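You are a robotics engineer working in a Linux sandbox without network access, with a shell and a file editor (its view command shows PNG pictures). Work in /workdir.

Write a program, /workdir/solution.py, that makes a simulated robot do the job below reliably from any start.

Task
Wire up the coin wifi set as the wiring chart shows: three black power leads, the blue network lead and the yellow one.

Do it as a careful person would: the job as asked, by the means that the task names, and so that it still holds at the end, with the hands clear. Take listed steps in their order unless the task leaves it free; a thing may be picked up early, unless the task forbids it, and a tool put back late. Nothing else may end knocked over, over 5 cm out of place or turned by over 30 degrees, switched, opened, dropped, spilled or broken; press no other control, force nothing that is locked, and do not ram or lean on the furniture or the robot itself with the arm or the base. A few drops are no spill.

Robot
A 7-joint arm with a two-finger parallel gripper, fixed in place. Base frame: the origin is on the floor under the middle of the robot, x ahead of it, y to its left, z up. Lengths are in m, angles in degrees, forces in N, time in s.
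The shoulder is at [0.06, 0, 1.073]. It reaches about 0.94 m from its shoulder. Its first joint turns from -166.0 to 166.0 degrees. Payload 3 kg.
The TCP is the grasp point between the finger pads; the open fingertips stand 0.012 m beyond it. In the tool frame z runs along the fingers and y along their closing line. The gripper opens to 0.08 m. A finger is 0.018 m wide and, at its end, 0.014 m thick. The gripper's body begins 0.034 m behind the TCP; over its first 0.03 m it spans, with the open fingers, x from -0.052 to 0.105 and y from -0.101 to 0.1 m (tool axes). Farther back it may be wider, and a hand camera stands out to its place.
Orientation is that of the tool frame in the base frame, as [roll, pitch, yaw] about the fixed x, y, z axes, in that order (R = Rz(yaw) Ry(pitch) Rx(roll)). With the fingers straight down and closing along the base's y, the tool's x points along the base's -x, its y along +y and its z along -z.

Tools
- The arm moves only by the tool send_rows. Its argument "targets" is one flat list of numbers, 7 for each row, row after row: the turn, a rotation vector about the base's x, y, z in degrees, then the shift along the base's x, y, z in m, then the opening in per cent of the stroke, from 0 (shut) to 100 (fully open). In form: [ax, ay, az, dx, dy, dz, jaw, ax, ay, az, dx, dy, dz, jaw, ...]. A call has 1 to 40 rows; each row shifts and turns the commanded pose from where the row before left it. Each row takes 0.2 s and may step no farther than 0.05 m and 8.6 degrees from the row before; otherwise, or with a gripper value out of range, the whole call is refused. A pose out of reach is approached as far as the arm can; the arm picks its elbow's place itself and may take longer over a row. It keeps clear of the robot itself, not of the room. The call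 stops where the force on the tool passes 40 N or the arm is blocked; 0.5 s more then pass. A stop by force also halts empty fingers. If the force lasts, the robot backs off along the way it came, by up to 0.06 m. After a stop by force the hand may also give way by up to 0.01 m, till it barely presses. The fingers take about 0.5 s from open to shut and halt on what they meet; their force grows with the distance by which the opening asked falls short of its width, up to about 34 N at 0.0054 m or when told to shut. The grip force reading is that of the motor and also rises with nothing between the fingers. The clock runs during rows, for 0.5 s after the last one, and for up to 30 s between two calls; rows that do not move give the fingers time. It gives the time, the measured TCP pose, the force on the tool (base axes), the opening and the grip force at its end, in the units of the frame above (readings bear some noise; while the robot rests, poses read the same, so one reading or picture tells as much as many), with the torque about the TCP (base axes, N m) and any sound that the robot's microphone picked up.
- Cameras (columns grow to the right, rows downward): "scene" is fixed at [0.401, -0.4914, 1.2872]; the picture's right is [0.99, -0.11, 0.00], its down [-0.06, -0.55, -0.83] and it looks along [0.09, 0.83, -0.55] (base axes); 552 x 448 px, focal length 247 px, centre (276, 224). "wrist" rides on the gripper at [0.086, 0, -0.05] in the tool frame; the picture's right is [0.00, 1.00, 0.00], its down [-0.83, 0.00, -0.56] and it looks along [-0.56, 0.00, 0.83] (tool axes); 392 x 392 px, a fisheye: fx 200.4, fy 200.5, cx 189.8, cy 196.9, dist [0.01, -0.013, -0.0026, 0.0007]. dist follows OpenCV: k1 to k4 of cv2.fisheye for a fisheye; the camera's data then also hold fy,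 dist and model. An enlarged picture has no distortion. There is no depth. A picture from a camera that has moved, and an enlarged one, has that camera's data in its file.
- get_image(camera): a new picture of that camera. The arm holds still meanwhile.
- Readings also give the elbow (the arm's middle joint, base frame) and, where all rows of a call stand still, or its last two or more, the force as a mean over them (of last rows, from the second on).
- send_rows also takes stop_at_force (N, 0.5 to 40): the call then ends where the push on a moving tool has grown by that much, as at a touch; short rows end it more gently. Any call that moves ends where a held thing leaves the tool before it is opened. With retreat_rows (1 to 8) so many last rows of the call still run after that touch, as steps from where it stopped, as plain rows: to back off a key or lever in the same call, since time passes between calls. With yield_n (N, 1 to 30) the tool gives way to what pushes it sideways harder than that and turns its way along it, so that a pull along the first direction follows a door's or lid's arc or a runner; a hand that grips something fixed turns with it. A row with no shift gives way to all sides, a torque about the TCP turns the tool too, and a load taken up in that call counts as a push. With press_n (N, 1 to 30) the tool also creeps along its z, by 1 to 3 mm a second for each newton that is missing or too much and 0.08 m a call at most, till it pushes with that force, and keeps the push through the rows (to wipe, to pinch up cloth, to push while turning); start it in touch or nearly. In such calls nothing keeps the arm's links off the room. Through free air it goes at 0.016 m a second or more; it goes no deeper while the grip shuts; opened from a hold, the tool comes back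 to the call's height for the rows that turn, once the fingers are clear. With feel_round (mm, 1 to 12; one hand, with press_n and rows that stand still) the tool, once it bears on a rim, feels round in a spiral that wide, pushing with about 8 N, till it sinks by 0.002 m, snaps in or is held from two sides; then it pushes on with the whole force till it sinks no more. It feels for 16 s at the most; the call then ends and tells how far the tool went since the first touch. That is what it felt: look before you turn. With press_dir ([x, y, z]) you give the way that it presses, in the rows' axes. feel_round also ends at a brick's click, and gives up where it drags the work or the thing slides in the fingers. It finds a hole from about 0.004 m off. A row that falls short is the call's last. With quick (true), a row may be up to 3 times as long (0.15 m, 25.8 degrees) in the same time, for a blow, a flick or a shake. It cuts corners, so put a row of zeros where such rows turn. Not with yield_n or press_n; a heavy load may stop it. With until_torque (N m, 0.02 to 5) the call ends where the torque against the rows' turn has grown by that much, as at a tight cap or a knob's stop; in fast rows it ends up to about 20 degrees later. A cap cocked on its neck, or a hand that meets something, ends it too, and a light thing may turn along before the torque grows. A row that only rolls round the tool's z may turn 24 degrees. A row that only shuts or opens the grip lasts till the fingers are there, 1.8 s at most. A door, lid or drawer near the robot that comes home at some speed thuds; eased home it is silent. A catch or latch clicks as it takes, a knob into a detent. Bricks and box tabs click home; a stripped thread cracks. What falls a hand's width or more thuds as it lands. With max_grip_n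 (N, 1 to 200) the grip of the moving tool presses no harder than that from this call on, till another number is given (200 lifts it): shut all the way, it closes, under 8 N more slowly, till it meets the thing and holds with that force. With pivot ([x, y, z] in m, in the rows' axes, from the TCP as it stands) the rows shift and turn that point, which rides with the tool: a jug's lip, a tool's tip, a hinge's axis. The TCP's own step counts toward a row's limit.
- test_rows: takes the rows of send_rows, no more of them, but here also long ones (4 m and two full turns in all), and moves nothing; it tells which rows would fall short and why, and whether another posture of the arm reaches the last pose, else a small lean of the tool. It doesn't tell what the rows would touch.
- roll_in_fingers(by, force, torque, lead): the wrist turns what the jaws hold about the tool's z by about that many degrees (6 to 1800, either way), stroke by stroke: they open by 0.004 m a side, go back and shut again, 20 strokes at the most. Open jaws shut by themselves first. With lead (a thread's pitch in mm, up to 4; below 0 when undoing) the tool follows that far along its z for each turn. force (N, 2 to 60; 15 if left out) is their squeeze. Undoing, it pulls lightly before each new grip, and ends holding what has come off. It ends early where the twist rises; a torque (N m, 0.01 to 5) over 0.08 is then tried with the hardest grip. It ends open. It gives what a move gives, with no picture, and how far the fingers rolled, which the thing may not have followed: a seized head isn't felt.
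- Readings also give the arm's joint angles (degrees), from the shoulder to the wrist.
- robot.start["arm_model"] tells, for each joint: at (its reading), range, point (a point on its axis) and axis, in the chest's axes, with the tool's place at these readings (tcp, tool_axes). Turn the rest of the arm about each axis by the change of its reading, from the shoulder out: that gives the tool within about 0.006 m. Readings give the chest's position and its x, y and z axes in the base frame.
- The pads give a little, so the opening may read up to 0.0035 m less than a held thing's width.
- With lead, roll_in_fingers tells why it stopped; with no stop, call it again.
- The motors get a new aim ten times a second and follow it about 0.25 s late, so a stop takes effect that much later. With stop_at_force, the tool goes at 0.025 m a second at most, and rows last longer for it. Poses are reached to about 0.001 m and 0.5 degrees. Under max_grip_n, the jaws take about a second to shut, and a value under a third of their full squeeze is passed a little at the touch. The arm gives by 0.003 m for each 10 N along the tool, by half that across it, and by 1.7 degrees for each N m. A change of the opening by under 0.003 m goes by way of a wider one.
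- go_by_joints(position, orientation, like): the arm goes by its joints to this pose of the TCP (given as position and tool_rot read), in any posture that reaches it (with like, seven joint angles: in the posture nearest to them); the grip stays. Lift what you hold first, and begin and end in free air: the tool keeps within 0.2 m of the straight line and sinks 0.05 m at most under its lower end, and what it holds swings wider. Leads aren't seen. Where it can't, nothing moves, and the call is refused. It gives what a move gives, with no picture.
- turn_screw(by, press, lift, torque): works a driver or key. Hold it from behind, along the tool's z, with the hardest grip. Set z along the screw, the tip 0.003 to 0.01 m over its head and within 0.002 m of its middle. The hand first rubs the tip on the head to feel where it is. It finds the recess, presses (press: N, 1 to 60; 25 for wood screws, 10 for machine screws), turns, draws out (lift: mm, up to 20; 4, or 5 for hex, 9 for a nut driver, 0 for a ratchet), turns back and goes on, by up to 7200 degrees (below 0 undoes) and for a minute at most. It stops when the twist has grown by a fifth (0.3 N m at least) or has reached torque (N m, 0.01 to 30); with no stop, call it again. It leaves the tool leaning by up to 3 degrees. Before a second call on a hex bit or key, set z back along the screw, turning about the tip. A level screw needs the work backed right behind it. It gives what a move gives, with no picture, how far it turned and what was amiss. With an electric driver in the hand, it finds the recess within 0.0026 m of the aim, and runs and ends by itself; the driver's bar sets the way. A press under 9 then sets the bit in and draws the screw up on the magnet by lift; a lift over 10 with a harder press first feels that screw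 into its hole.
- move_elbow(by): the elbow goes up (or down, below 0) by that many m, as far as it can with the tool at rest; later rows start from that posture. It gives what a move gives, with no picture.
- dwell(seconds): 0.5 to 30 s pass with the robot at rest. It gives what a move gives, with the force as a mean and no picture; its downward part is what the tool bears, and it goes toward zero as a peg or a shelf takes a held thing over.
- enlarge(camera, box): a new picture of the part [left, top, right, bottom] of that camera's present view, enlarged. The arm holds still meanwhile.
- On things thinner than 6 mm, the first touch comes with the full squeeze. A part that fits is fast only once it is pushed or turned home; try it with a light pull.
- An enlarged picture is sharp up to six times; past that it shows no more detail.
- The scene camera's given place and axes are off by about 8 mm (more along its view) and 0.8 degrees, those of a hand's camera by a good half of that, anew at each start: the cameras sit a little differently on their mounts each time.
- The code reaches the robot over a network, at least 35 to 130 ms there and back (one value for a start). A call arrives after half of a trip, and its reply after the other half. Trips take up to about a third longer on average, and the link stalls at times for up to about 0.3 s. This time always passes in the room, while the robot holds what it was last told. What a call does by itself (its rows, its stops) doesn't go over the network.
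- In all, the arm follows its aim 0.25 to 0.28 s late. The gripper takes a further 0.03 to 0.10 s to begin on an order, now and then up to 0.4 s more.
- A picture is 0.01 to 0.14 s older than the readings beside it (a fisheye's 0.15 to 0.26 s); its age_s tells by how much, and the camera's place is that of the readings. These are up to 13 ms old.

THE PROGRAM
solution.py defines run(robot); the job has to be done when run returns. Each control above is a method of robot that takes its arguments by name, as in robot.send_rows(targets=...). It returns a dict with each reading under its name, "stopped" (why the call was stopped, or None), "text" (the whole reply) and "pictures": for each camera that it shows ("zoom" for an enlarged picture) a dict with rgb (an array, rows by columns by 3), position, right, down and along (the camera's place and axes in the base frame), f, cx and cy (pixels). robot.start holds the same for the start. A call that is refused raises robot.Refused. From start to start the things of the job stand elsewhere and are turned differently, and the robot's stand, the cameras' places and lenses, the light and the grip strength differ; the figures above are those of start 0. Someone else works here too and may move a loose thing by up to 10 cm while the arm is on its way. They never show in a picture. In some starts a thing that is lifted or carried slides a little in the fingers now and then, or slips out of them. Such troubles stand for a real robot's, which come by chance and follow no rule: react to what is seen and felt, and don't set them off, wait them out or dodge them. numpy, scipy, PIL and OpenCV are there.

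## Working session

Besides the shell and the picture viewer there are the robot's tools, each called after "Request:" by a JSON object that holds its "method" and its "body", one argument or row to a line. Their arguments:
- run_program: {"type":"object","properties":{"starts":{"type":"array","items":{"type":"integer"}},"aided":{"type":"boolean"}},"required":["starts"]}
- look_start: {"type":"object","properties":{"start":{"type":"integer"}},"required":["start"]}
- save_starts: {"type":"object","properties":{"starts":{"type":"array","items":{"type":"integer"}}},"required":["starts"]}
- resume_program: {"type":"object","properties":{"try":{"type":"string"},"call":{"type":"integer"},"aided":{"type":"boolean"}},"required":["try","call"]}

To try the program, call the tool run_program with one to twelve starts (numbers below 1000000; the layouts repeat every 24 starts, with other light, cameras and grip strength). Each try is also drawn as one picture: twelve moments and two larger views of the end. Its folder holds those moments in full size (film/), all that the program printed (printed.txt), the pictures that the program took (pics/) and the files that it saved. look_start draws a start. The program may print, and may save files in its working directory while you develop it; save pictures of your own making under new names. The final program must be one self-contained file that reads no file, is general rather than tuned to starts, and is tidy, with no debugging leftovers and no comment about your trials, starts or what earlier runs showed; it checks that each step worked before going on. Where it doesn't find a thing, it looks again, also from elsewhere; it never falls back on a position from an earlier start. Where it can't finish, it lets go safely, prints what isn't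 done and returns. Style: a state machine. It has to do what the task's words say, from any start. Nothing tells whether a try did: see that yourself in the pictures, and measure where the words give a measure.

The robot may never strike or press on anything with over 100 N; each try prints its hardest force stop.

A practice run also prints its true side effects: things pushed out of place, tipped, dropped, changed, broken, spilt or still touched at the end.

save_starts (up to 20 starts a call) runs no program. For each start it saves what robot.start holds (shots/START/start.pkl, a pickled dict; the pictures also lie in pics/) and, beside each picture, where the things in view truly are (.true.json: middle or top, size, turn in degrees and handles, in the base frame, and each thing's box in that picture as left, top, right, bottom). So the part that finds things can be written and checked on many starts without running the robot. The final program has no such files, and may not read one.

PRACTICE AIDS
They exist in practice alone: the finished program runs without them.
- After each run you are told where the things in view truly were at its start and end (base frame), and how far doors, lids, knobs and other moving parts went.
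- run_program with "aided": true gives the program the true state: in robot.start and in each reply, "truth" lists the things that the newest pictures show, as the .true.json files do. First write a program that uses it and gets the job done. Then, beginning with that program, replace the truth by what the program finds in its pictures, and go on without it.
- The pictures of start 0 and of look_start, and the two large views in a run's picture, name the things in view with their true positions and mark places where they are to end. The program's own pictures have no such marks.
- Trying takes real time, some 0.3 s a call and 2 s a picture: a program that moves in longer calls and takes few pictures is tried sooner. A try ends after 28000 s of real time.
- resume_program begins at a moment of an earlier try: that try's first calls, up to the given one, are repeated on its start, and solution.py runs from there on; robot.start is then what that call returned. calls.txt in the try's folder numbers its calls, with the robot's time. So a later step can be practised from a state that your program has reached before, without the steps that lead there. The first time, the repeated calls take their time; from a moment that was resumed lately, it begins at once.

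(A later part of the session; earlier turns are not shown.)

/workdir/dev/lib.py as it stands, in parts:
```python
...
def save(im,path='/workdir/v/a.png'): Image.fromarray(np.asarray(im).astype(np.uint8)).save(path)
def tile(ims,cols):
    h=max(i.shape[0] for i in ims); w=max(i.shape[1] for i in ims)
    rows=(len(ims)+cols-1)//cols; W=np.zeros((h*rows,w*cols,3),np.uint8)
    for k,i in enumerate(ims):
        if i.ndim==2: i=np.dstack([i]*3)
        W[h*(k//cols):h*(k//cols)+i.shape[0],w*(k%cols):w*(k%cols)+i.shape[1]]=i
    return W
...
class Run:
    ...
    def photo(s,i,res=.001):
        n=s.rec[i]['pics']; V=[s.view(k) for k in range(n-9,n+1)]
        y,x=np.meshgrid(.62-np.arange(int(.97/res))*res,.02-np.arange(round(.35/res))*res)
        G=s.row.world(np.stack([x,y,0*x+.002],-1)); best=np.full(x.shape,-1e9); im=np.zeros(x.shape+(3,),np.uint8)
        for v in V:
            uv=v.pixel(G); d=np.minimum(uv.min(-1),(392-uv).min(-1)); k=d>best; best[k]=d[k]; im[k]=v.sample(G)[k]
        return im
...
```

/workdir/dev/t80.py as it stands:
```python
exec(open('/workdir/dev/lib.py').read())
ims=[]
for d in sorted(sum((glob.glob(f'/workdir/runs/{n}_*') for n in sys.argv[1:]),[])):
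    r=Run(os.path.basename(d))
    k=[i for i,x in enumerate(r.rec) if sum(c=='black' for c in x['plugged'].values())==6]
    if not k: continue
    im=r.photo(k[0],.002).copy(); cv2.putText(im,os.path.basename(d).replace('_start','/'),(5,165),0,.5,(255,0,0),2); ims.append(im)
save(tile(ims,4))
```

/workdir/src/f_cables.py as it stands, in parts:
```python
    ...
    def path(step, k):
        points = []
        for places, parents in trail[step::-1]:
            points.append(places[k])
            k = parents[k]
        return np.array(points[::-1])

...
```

View /workdir/v/a.png

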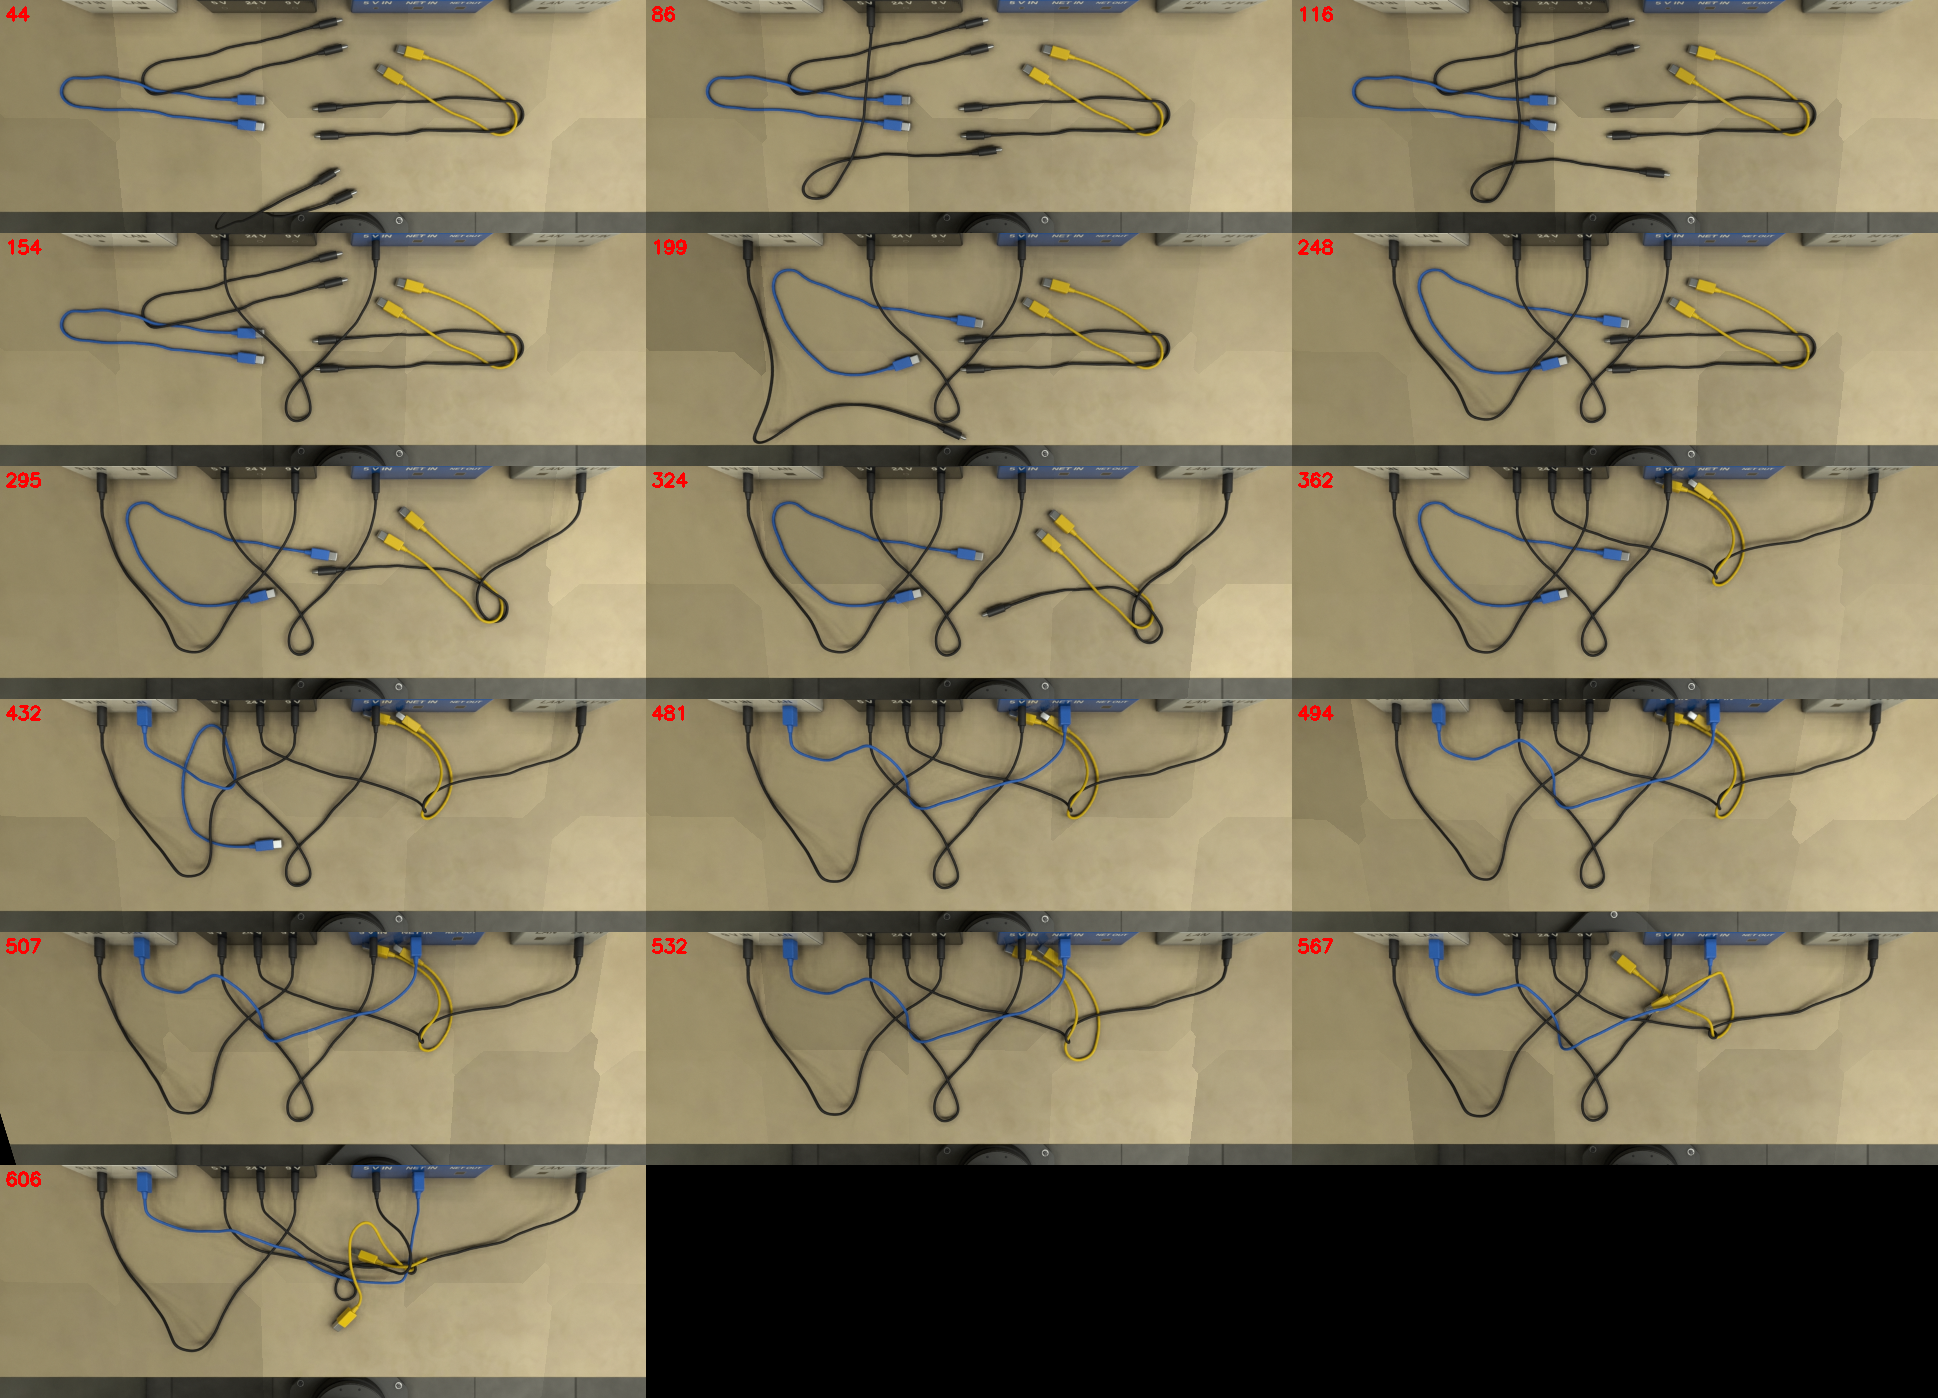

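```bash
cd /workdir && sed -i "s|    r=Run(os.path.basename(d))|    if not os.path.exists(d+'/rec.pkl'): continue\n    r=Run(os.path.basename(d))|" dev/t80.py && python3 dev/t80.py 035 044 045 046 && echo ok
```

```text
ok
```

View /workdir/v/a.png

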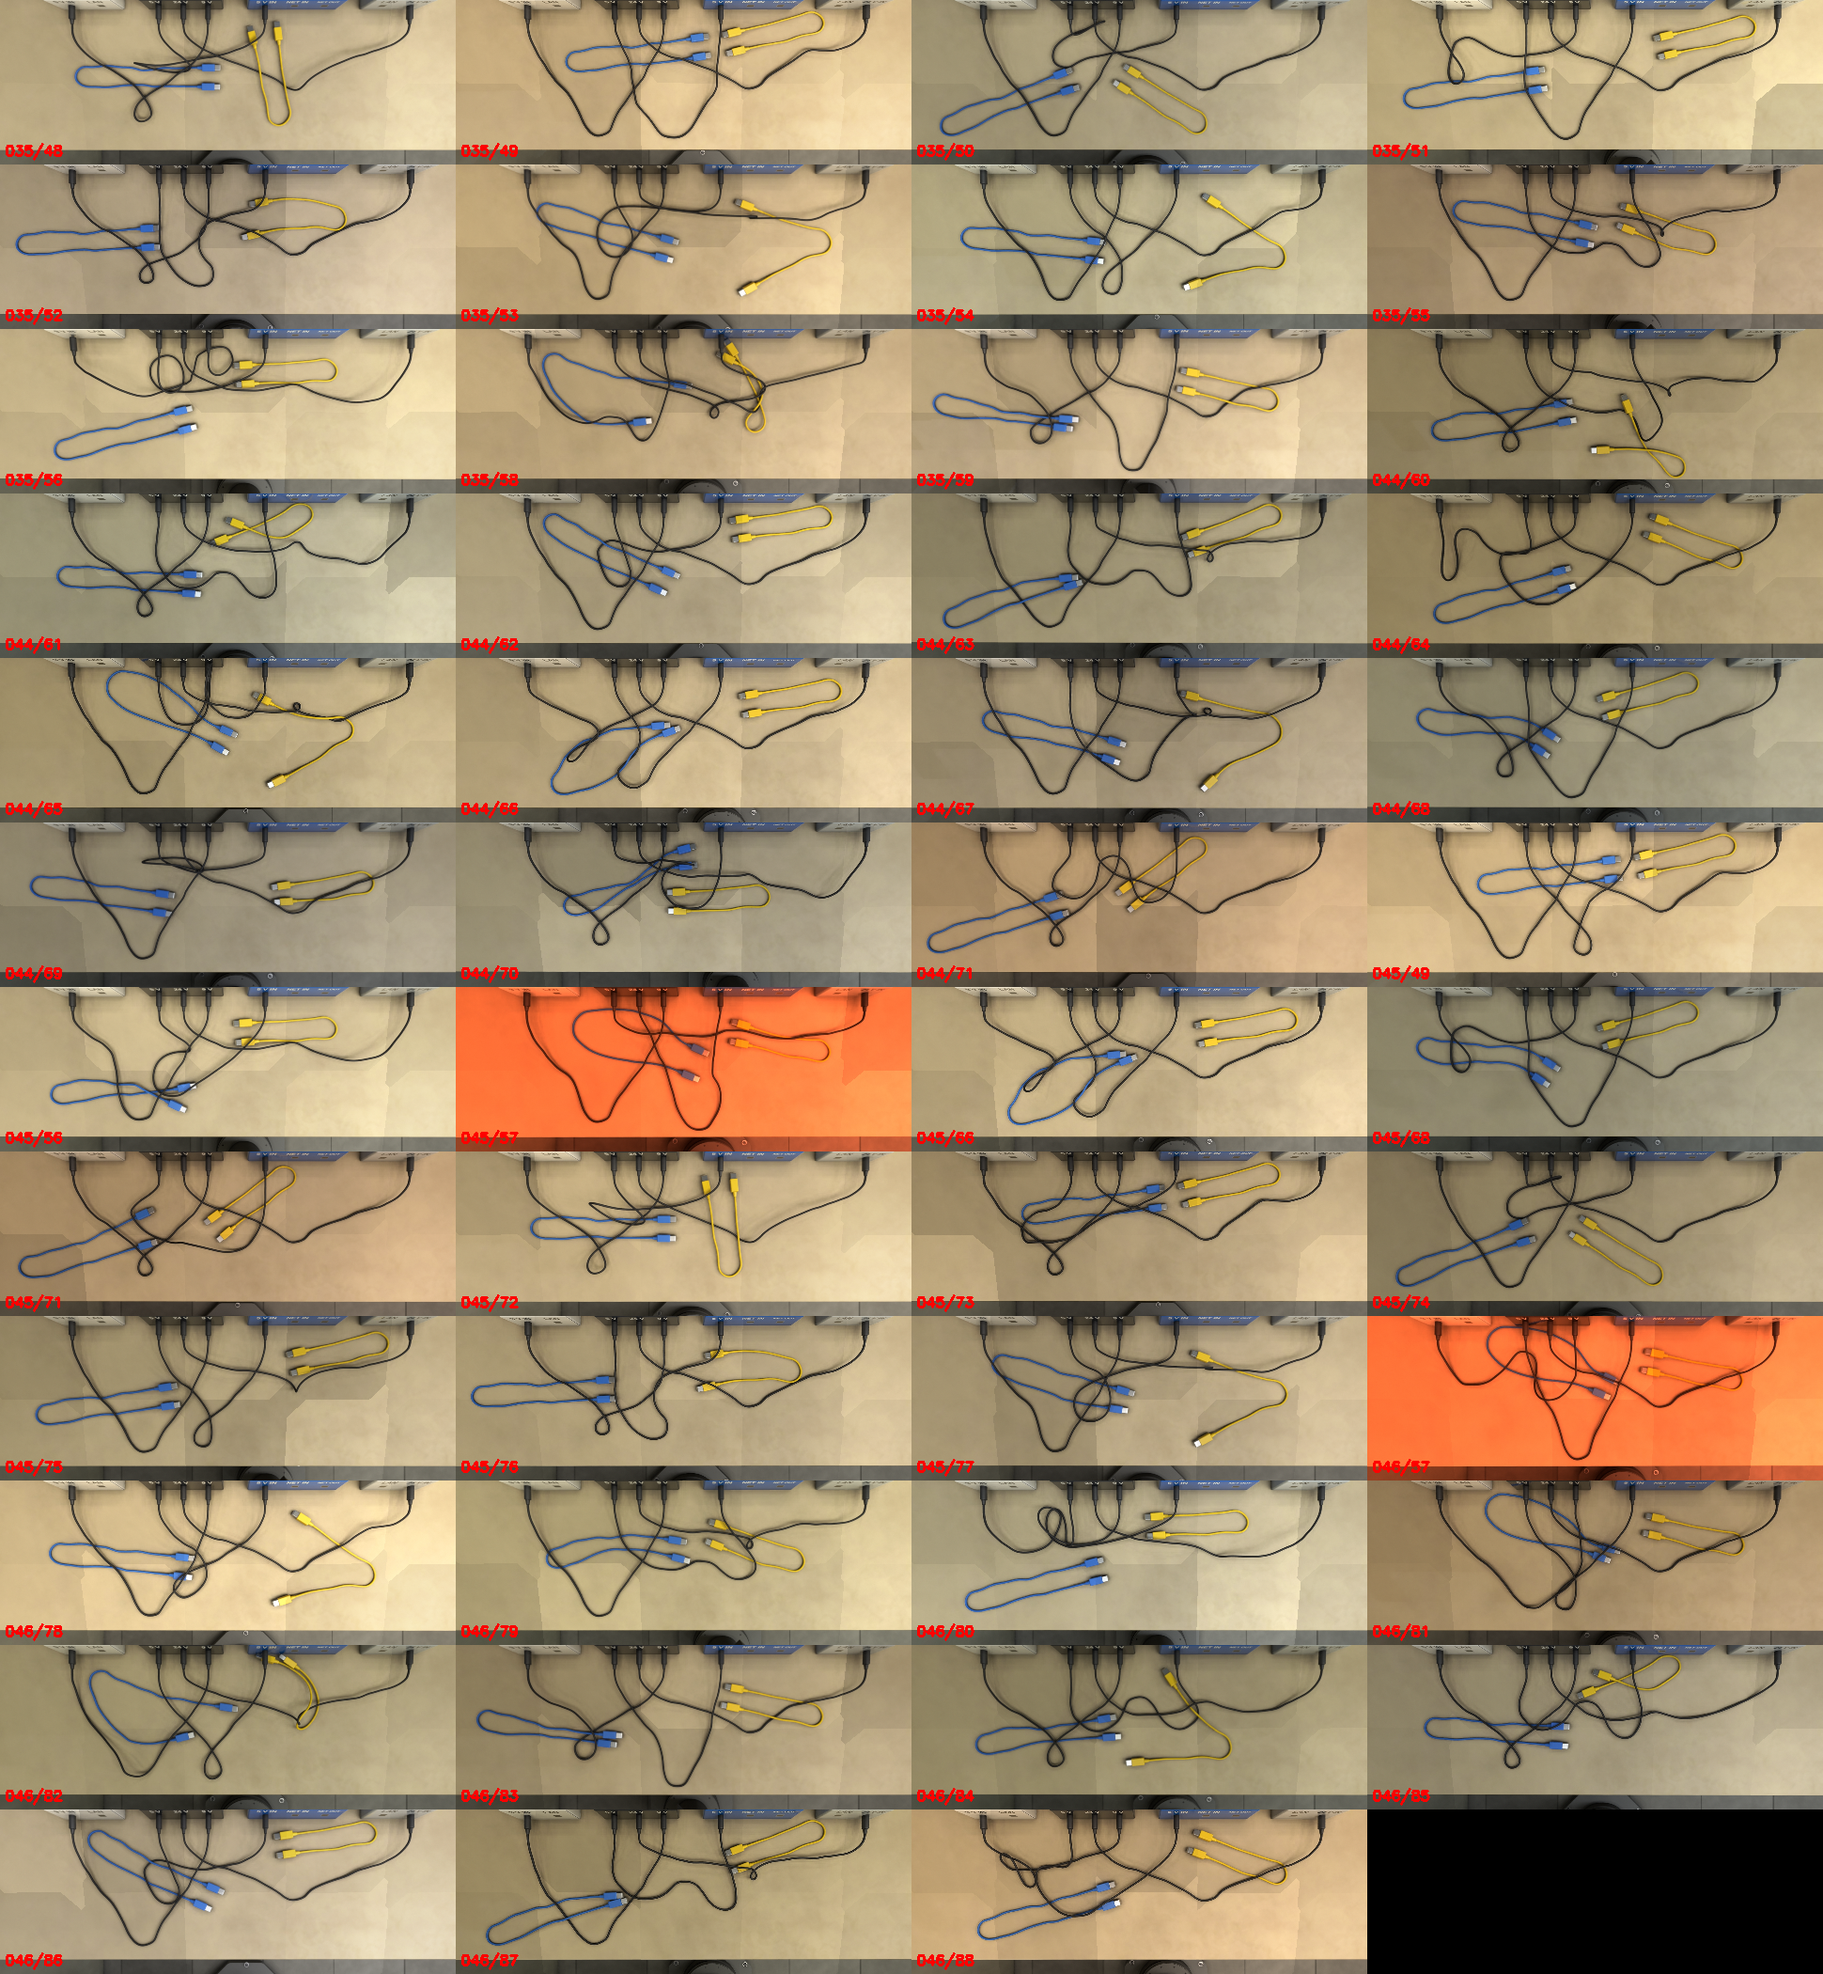

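```bash
cd /workdir && cat > dev/t81.py <<'E'
exec(open('/workdir/dev/lib.py').read())
ims={}
for d in sorted(sum((glob.glob(f'/workdir/runs/{n}_*') for n in sys.argv[1:]),[])):
    if not os.path.exists(d+'/rec.pkl'): continue
    ims[int(d.split('start')[1])%24]=d
out=[]
for k in sorted(ims):
    r=Run(os.path.basename(ims[k]))
    im=r.photo(0,.002).copy(); cv2.putText(im,f"L{k} "+os.path.basename(ims[k]).replace('_start','/'),(5,165),0,.5,(255,0,0),2); out.append(im)
save(tile(out,4))
E
python3 dev/t81.py 044 045 046; cat src/g_plan.py
```

```text
# ---------------------------------------------------------------- room for the hand

# What stands on the table, as x0, x1, y0, y1 and height in the row frame.
FIXTURES = np.array([
    [0.0, 0.10, 0.355, 0.485, 0.0555], [0.065, 0.10, 0.355, 0.485, 0.18],        # modem and its rods
    [0.0, 0.09, 0.145, 0.305, 0.0555],                                           # hub
    [0.0, 0.17, -0.095, 0.095, 0.0555], [0.06, 0.17, -0.095, 0.095, 0.28],       # timer and its tower
    [0.0, 0.10, -0.265, -0.145, 0.0555], [0.04, 0.09, -0.235, -0.175, 0.28],     # aerial and its mast
    [0.11, 0.50, -0.50, 0.80, 0.30],                                             # chart
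])


def box_skin(x0, x1, y0, y1, z0, z1, step=0.012):
    ticks = [np.linspace(a, b, 2 + int((b - a) / step)) for a, b in ((x0, x1), (y0, y1), (z0, z1))]
    points = np.stack(np.meshgrid(*ticks), -1).reshape(-1, 3)
    return points[((points == points.min(0)) | (points == points.max(0))).any(1)]


HAND = np.vstack([box_skin(-0.022, 0.022, -0.101, 0.101, -0.05, -0.034),
                  box_skin(-0.033, 0.033, -0.101, 0.101, -0.10, -0.05, 0.02),
                  box_skin(-0.052, -0.03, -0.04, 0.04, -0.11, -0.052, 0.02),
                  box_skin(0.03, 0.108, -0.03, 0.03, -0.11, -0.041, 0.02),
                  box_skin(-0.05, 0.05, -0.05, 0.05, -0.30, -0.10, 0.03)])
TIP_Z = 0.0122      # the fingertips in the tool frame


def fingertips(inner, outer):
    """Points on the ends of both fingers, from inner to outer away from the hand's middle."""
    x, y = np.meshgrid(np.linspace(-0.009, 0.009, 10), np.linspace(inner, outer, 2 + int((outer - inner) / 0.0015)))
    return np.vstack([np.c_[x.ravel(), side * y.ravel(), np.full(x.size, TIP_Z)] for side in (-1, 1)])


class Room:
    """How low the hand may go over the devices and the plugs in them."""

    def __init__(self, plugged):
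        plugs = [[-0.040, 0, plug.p[1] - 0.007, plug.p[1] + 0.007, SOCKET_Z + 0.007] for plug in plugged]
        self.plugged = list(plugged)
        self.boxes = np.vstack([FIXTURES, *plugs]) + [-0.003, 0.003, -0.003, 0.003, 0.001]

    def lowest(self, xy, angles, opening):
        """The least height of the TCP at xy."""
        y = opening / 2 + np.array([[0, 0.007, 0.014], [0, 0.012, 0.024]])
        fingers = [[x, side * b, z] for x in (-0.0095, 0, 0.0095) for side in (-1, 1)
                   for z, row in zip((TIP_Z, -0.012), y) for b in row]
        points = np.vstack([HAND, fingers]) @ hand_axes(*angles).T + [xy[0], xy[1], 0]
        floor = -points[:len(HAND), 2].min() + 0.015
        x, y, z = points[points[:, 0] > -0.045].T[..., None]
        x0, x1, y0, y1, top = self.boxes.T
        return np.max((top - z) * ((x > x0) & (x < x1) & (y > y0) & (y < y1)), initial=floor)

    def free(self, stops, opening):
        """Whether the straight ways between the stops keep clear."""
        for (p, a), (q, b) in zip(stops, stops[1:]):
            n = int(max(np.linalg.norm((q - p)[:2]) / 0.008, abs(b - a).max() / 4))
            for t in np.linspace(0, 1, n + 2)[1:-1] if n else ():
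                at = p + t * (q - p)
                if at[2] < self.lowest(at, a + t * (b - a), opening) + 0.006:
                    return False
        return True

    def route(self, start, goal, opening, height, arch):
        """Stops from start to goal: straight if that is clear, else by way of the open table."""
        (p, a), (q, b) = ((np.array(place, float), np.array(angles, float)) for place, angles in (start, goal))
        for x, z in itertools.product((1.0, -0.09, -0.14), (height, 0.11, 0.2)):
            over_p, over_q = (np.r_[s[:2], max(s[2], z)] for s in (p, q))
            out_p, out_q = (np.r_[min(s[0], x), s[1:]] for s in (over_p, over_q))
            rise = min(0.35 * np.linalg.norm(out_q - out_p), arch) * UP
            bow = [(out_p + t * (out_q - out_p) + rise, a + t * (b - a)) for t in (0.25, 0.75) if arch]
            stops = [(p, a), (over_p, a), (out_p, a), *bow, (out_q, b), (over_q, b), (q, b)]
            if self.free(stops, opening):
                break
        return [s for before, s in zip(stops, stops[1:]) if not all(map(np.allclose, before, s))] or [(q, b)]


# ---------------------------------------------------------------- choosing a grasp

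DEEPEST = {"power": 0.0118, "net": 0.0140}      # how far past the TCP a plug's middle may lie and still hold
WEDGE_COST = {"power": 8.0, "net": 1.5}         # for a cable between a finger and the plug
REMEDY_COST = 4.2                               # a grasp more doubtful than this is worse than clearing the way first
PINCH_COST = {"power": REMEDY_COST, "net": 7.5}     # a network plug that dangles may land on its side
GRIP_BACK = 0.002                               # the TCP goes this far behind the plug's middle


def relief(sheet, target, plugs):
    """Heights of what lies on the table round the target."""
    def paint(layer, xy, value):
        k = np.round((xy - sheet.lo) / sheet.res).astype(np.int32)
        cv2.fillConvexPoly(layer, cv2.convexHull(k[:, ::-1].copy()), value)

    known, tall, disc = np.zeros(sheet.shape, np.uint8), np.zeros(sheet.shape, np.float32), sheet.disc
    for plug in plugs:
        for part in plug.parts():
            paint(known, sheet.flat(part), 1)
            if plug is not target and plug.p[2] < 0.015:
                paint(tall, part[:, :2], float(part[:, 2].max()))
    rest = (sheet.thing > 0.6) & (cv2.dilate(known, disc(0.003)) == 0)
    cables = cv2.morphologyEx(rest.view(np.uint8), cv2.MORPH_OPEN, disc(0.002))
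    blots = ndimage.label(cables & (cv2.dilate(sheet.ink["blue"], disc(0.001)) < 0.4))[0]
    cables &= np.isin(blots, np.r_[0, blots[sheet.by_blue < 0.5]])
    heaps = cv2.morphologyEx(cables, cv2.MORPH_OPEN, disc(0.011))
    return cv2.dilate(np.maximum(tall, 0.0042 * cables + 0.007 * heaps).astype(np.float32), disc(0.002))


def highest(sheet, heights, xy, points):
    """The least height of the TCP at xy that keeps these points of the fingers off the things below."""
    return float((sheet.at(heights, (xy[:2] + points[:, :2])[None])[0].clip(0.0012) + 0.0002 - points[:, 2]).max())


def occupied(sheet, heights, xy, points):
    return sheet.at(heights, (xy[:2] + points[:, :2])[None]).max() > 0.003


def lies_across(sheet, heights, plug, start, end):
    """Whether a cable comes up from both sides to this stretch of the plug's axis."""
    u, v = np.meshgrid(np.arange(start, end, 0.001), HALF_WIDTH[plug.kind] + np.array([0.002, 0.0035]))
    sides = (plug.p[:2] + np.dstack([u, side * v]) @ turn(UP, plug.yaw)[:2, :2].T for side in (-1, 1))
    return all(sheet.at(heights, side).max() > 0.003 for side in sides)


def lies_on(sheet, plug):
    """Whether a cable of another colour runs over the plug's body."""
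    u, v = np.meshgrid(np.linspace(-0.011, 0.011, 23), np.linspace(-1, 1, 11) * (HALF_WIDTH[plug.kind] - 0.0015))
    top = sheet.flat(plug.p + np.dstack([u, v, 0 * u + 0.005]) @ turn(UP, plug.yaw).T)
    return sum((sheet.at(ink, top) > 0.6).mean() for colour, ink in sheet.ink.items() if colour != plug.colour) > 0.04


class Grasp:
    """A pose at which the fingers shut; the cost tells how doubtful that is, and top how high up they would still hold."""

    def __init__(self, cost, p, angles, opening, backwards=False, top=0.0):
        self.cost, self.p, self.angles, self.opening = cost, p, np.array(angles, float), opening
        self.backwards, self.top = backwards, max(top, p[2] + 0.0018)


def plan_grasp(sheet, heights, room, arm, plug, pitch):
    """The safest grasp of a plug with the hand leaning back so far, or None."""
    half, best = HALF_WIDTH[plug.kind], None
    rolls = (0, 4, -4, 8, -8, 12, -12) + ((17, -17) if plug.kind == "net" else ())
    covered = lies_on(sheet, plug) or lies_across(sheet, heights, plug, -0.012, 0.024)
    for flip, roll, play, shift in itertools.product((0,) if pitch else (0, 180), rolls, (0.004, 0.0025), (0, 0.003, -0.004)):
        cost = 8 * covered + flip / 45 + abs(roll) / 6 + 0.7 * (play < 0.003) + 60 * abs(shift)
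        cost += arm.strain(plug.p, plug.yaw + flip)
        if best and cost >= best.cost:
            continue
        angles, opening = (plug.yaw + flip, pitch, roll), 2 * (half + play)
        R = hand_axes(*angles)
        p = plug.p + (shift - GRIP_BACK) * heading(plug.yaw) - 0.010 * R[:, 2]
        tips, top = fingertips(opening / 2, opening / 2 + 0.0135) @ R.T, plug.p[2] - DEEPEST[plug.kind] * R[2, 2]
        z = highest(sheet, heights, p, tips)
        if z <= top:
            z = max(z, room.lowest(p, angles, opening))
        if z <= top and arm.reaches(np.r_[p[:2], z], angles):
            cost += 400 * (z - 0.0135) + 1.0 * occupied(sheet, heights, p, tips)
            cost += WEDGE_COST[plug.kind] * occupied(sheet, heights, p, fingertips(half + 0.002, opening / 2) @ R.T)
            if not best or cost < best.cost:
                best = Grasp(cost, np.r_[p[:2], z], angles, opening, flip > 0, top - 0.0005)
    return best


def pinch_at(sheet, heights, room, arm, colour, xy, yaw):
    """A grasp of the cable at xy, where it runs along yaw towards its plug; None if the fingers have no room."""
    along = xy + np.linspace(-0.009, 0.009, 7)[:, None] * heading(yaw)[:2]
    if sheet.at(sheet.ink[colour], along[None]).min() < 0.5 or xy[0] < TABLE_EDGE + 0.012:
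        return None
    if any(np.linalg.norm(xy - plug.rear()[:2] + [0.02, 0]) < 0.03 for plug in room.plugged):
        return None
    if occupied(sheet, heights, xy, fingertips(0.006, 0.022) @ hand_axes(yaw).T):
        return None
    flips = [flip for flip in (0, 180) if room.lowest(xy, (yaw + flip, 0, 0), 0.014) < TIP_Z]
    if not flips or not arm.reaches(np.r_[xy, TIP_Z], (yaw, 0, 0)):
        return None
    flip = min(flips, key=lambda flip: abs(wrap(yaw + flip - arm.wrist_middle(xy))))
    return Grasp(PINCH_COST[KIND[colour]], np.r_[xy, TIP_Z + 0.0006], (yaw + flip, 0, 0), 0.014, backwards=flip > 0)


def fit_cable(sheet, colour, xy, yaw):
    """The nearest place and yaw at which a cable runs through about xy."""
    along = np.linspace(-0.012, 0.012, 13)[:, None, None] * [1, 0] + np.linspace(-0.002, 0.002, 5)[:, None] * [0, 1]
    guesses = [(xy + side * heading(yaw + 90)[:2], yaw + swing)
               for side in np.arange(-0.01, 0.0101, 0.0005) for swing in range(-21, 22, 3)]
    fit = np.array([sheet.at(sheet.ink[colour], p + along @ turn(UP, a)[:2, :2].T).mean() for p, a in guesses])
    best = np.average([np.r_[p, a] for p, a in guesses], axis=0, weights=np.maximum(fit - fit.max() + 0.03, 0))
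    return best[:2], best[2]


# ---------------------------------------------------------------- where leads come to lie

class Leg:
    """Half of a lead, which lies folded in the middle, as it will run from a socket; the pull is how far the fold moves."""

    def __init__(self, ends, socket):
        self.fold, self.stub = fold(ends), stub(socket)
        self.pull = max(np.linalg.norm(self.fold - self.stub) - CABLE_LENGTH[ends[0].colour] / 2 + 0.045, 0)
        self.line = np.vstack([np.linspace(self.stub + [0.06, 0], self.stub, 8),
                               np.linspace(self.stub, self.fold + self.pull * unit(self.stub - self.fold), 30)])

    def covers(self, plug, cable=0.0):
        """From 0 to 1: how surely the leg comes to lie on a plug, or on that much of its cable."""
        return ramp(cKDTree(self.line).query(plug.axis(cable, 0)[:, :2])[0].min(), 0.045, 0.015)

    def swing(self, plug):
        return abs(wrap(bearing(plug.p[:2] - self.fold) - bearing(self.stub - self.fold)))


def stub(socket):
    """Where the cable from a socket comes down to the table."""
    return np.array([-0.08, SOCKETS[socket][1]])


def fold(ends):
    """About where a lead doubles back, going by its loose plugs."""
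    return np.mean([(plug.rear() - (CABLE_LENGTH[plug.colour] / 2 - 0.017) * heading(plug.yaw))[:2] for plug in ends], axis=0)


def plan_landing(sheet, heights, plug, pivot, radius, margin, tethers, others, shunned):
    """The plug as it would lie on a free place nearby, its cable swung about the pivot and kept off the other plugs.

    The margin is kept from the table's edge, and each tether is a point with the plug's least and greatest distance from it.
    The score is the lower, the more awkward the place.
    """
    x, y = np.meshgrid(np.arange(-0.27, -0.105, 0.01), np.arange(-0.31, 0.58, 0.01))
    spots = np.c_[x.ravel(), y.ravel()]

    def distance(p):
        return np.linalg.norm(spots - p[:2], axis=1)

    body = spots + np.linspace(-0.025, 0.025, 5)[:, None, None] * unit(spots - pivot)
    space = cv2.distanceTransform(((heights < 0.001) & (sheet.seen > 0)).view(np.uint8), cv2.DIST_L2, 3) * sheet.res
    cost = 100 * np.maximum(0.035 - sheet.at(space, body).min(0), 0)
    cost += 50 * np.maximum(np.maximum(spots[:, 0] + 0.13, TABLE_EDGE + margin - spots[:, 0]), 0)
    cost += 3 * distance(plug.p) + 100 * np.maximum(0.04 - distance(plug.p), 0) + 12 * abs(distance(pivot) - radius)
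    cost += 3 * (1 - unit(spots - pivot) @ unit(plug.p[:2] - pivot)) * (1 if plug.kind == "net" else 0.4)
    for point, least, most in tethers:
        cost += 100 * abs(distance(point) - distance(point).clip(least, most))
    for other in others:
        cost += 1.5 * ramp(np.linalg.norm(np.linspace(pivot, spots, 20) - other.p[:2], axis=2).min(0), 0.035, 0.015)
    if len(shunned):
        cost += 2 * ramp(cKDTree(shunned).query(spots)[0], 0.06, 0.02)
    spot = spots[cost.argmin()]
    return Plug(plug.colour, np.r_[spot, PLUG_Z], bearing(spot - pivot), -cost.min())
```

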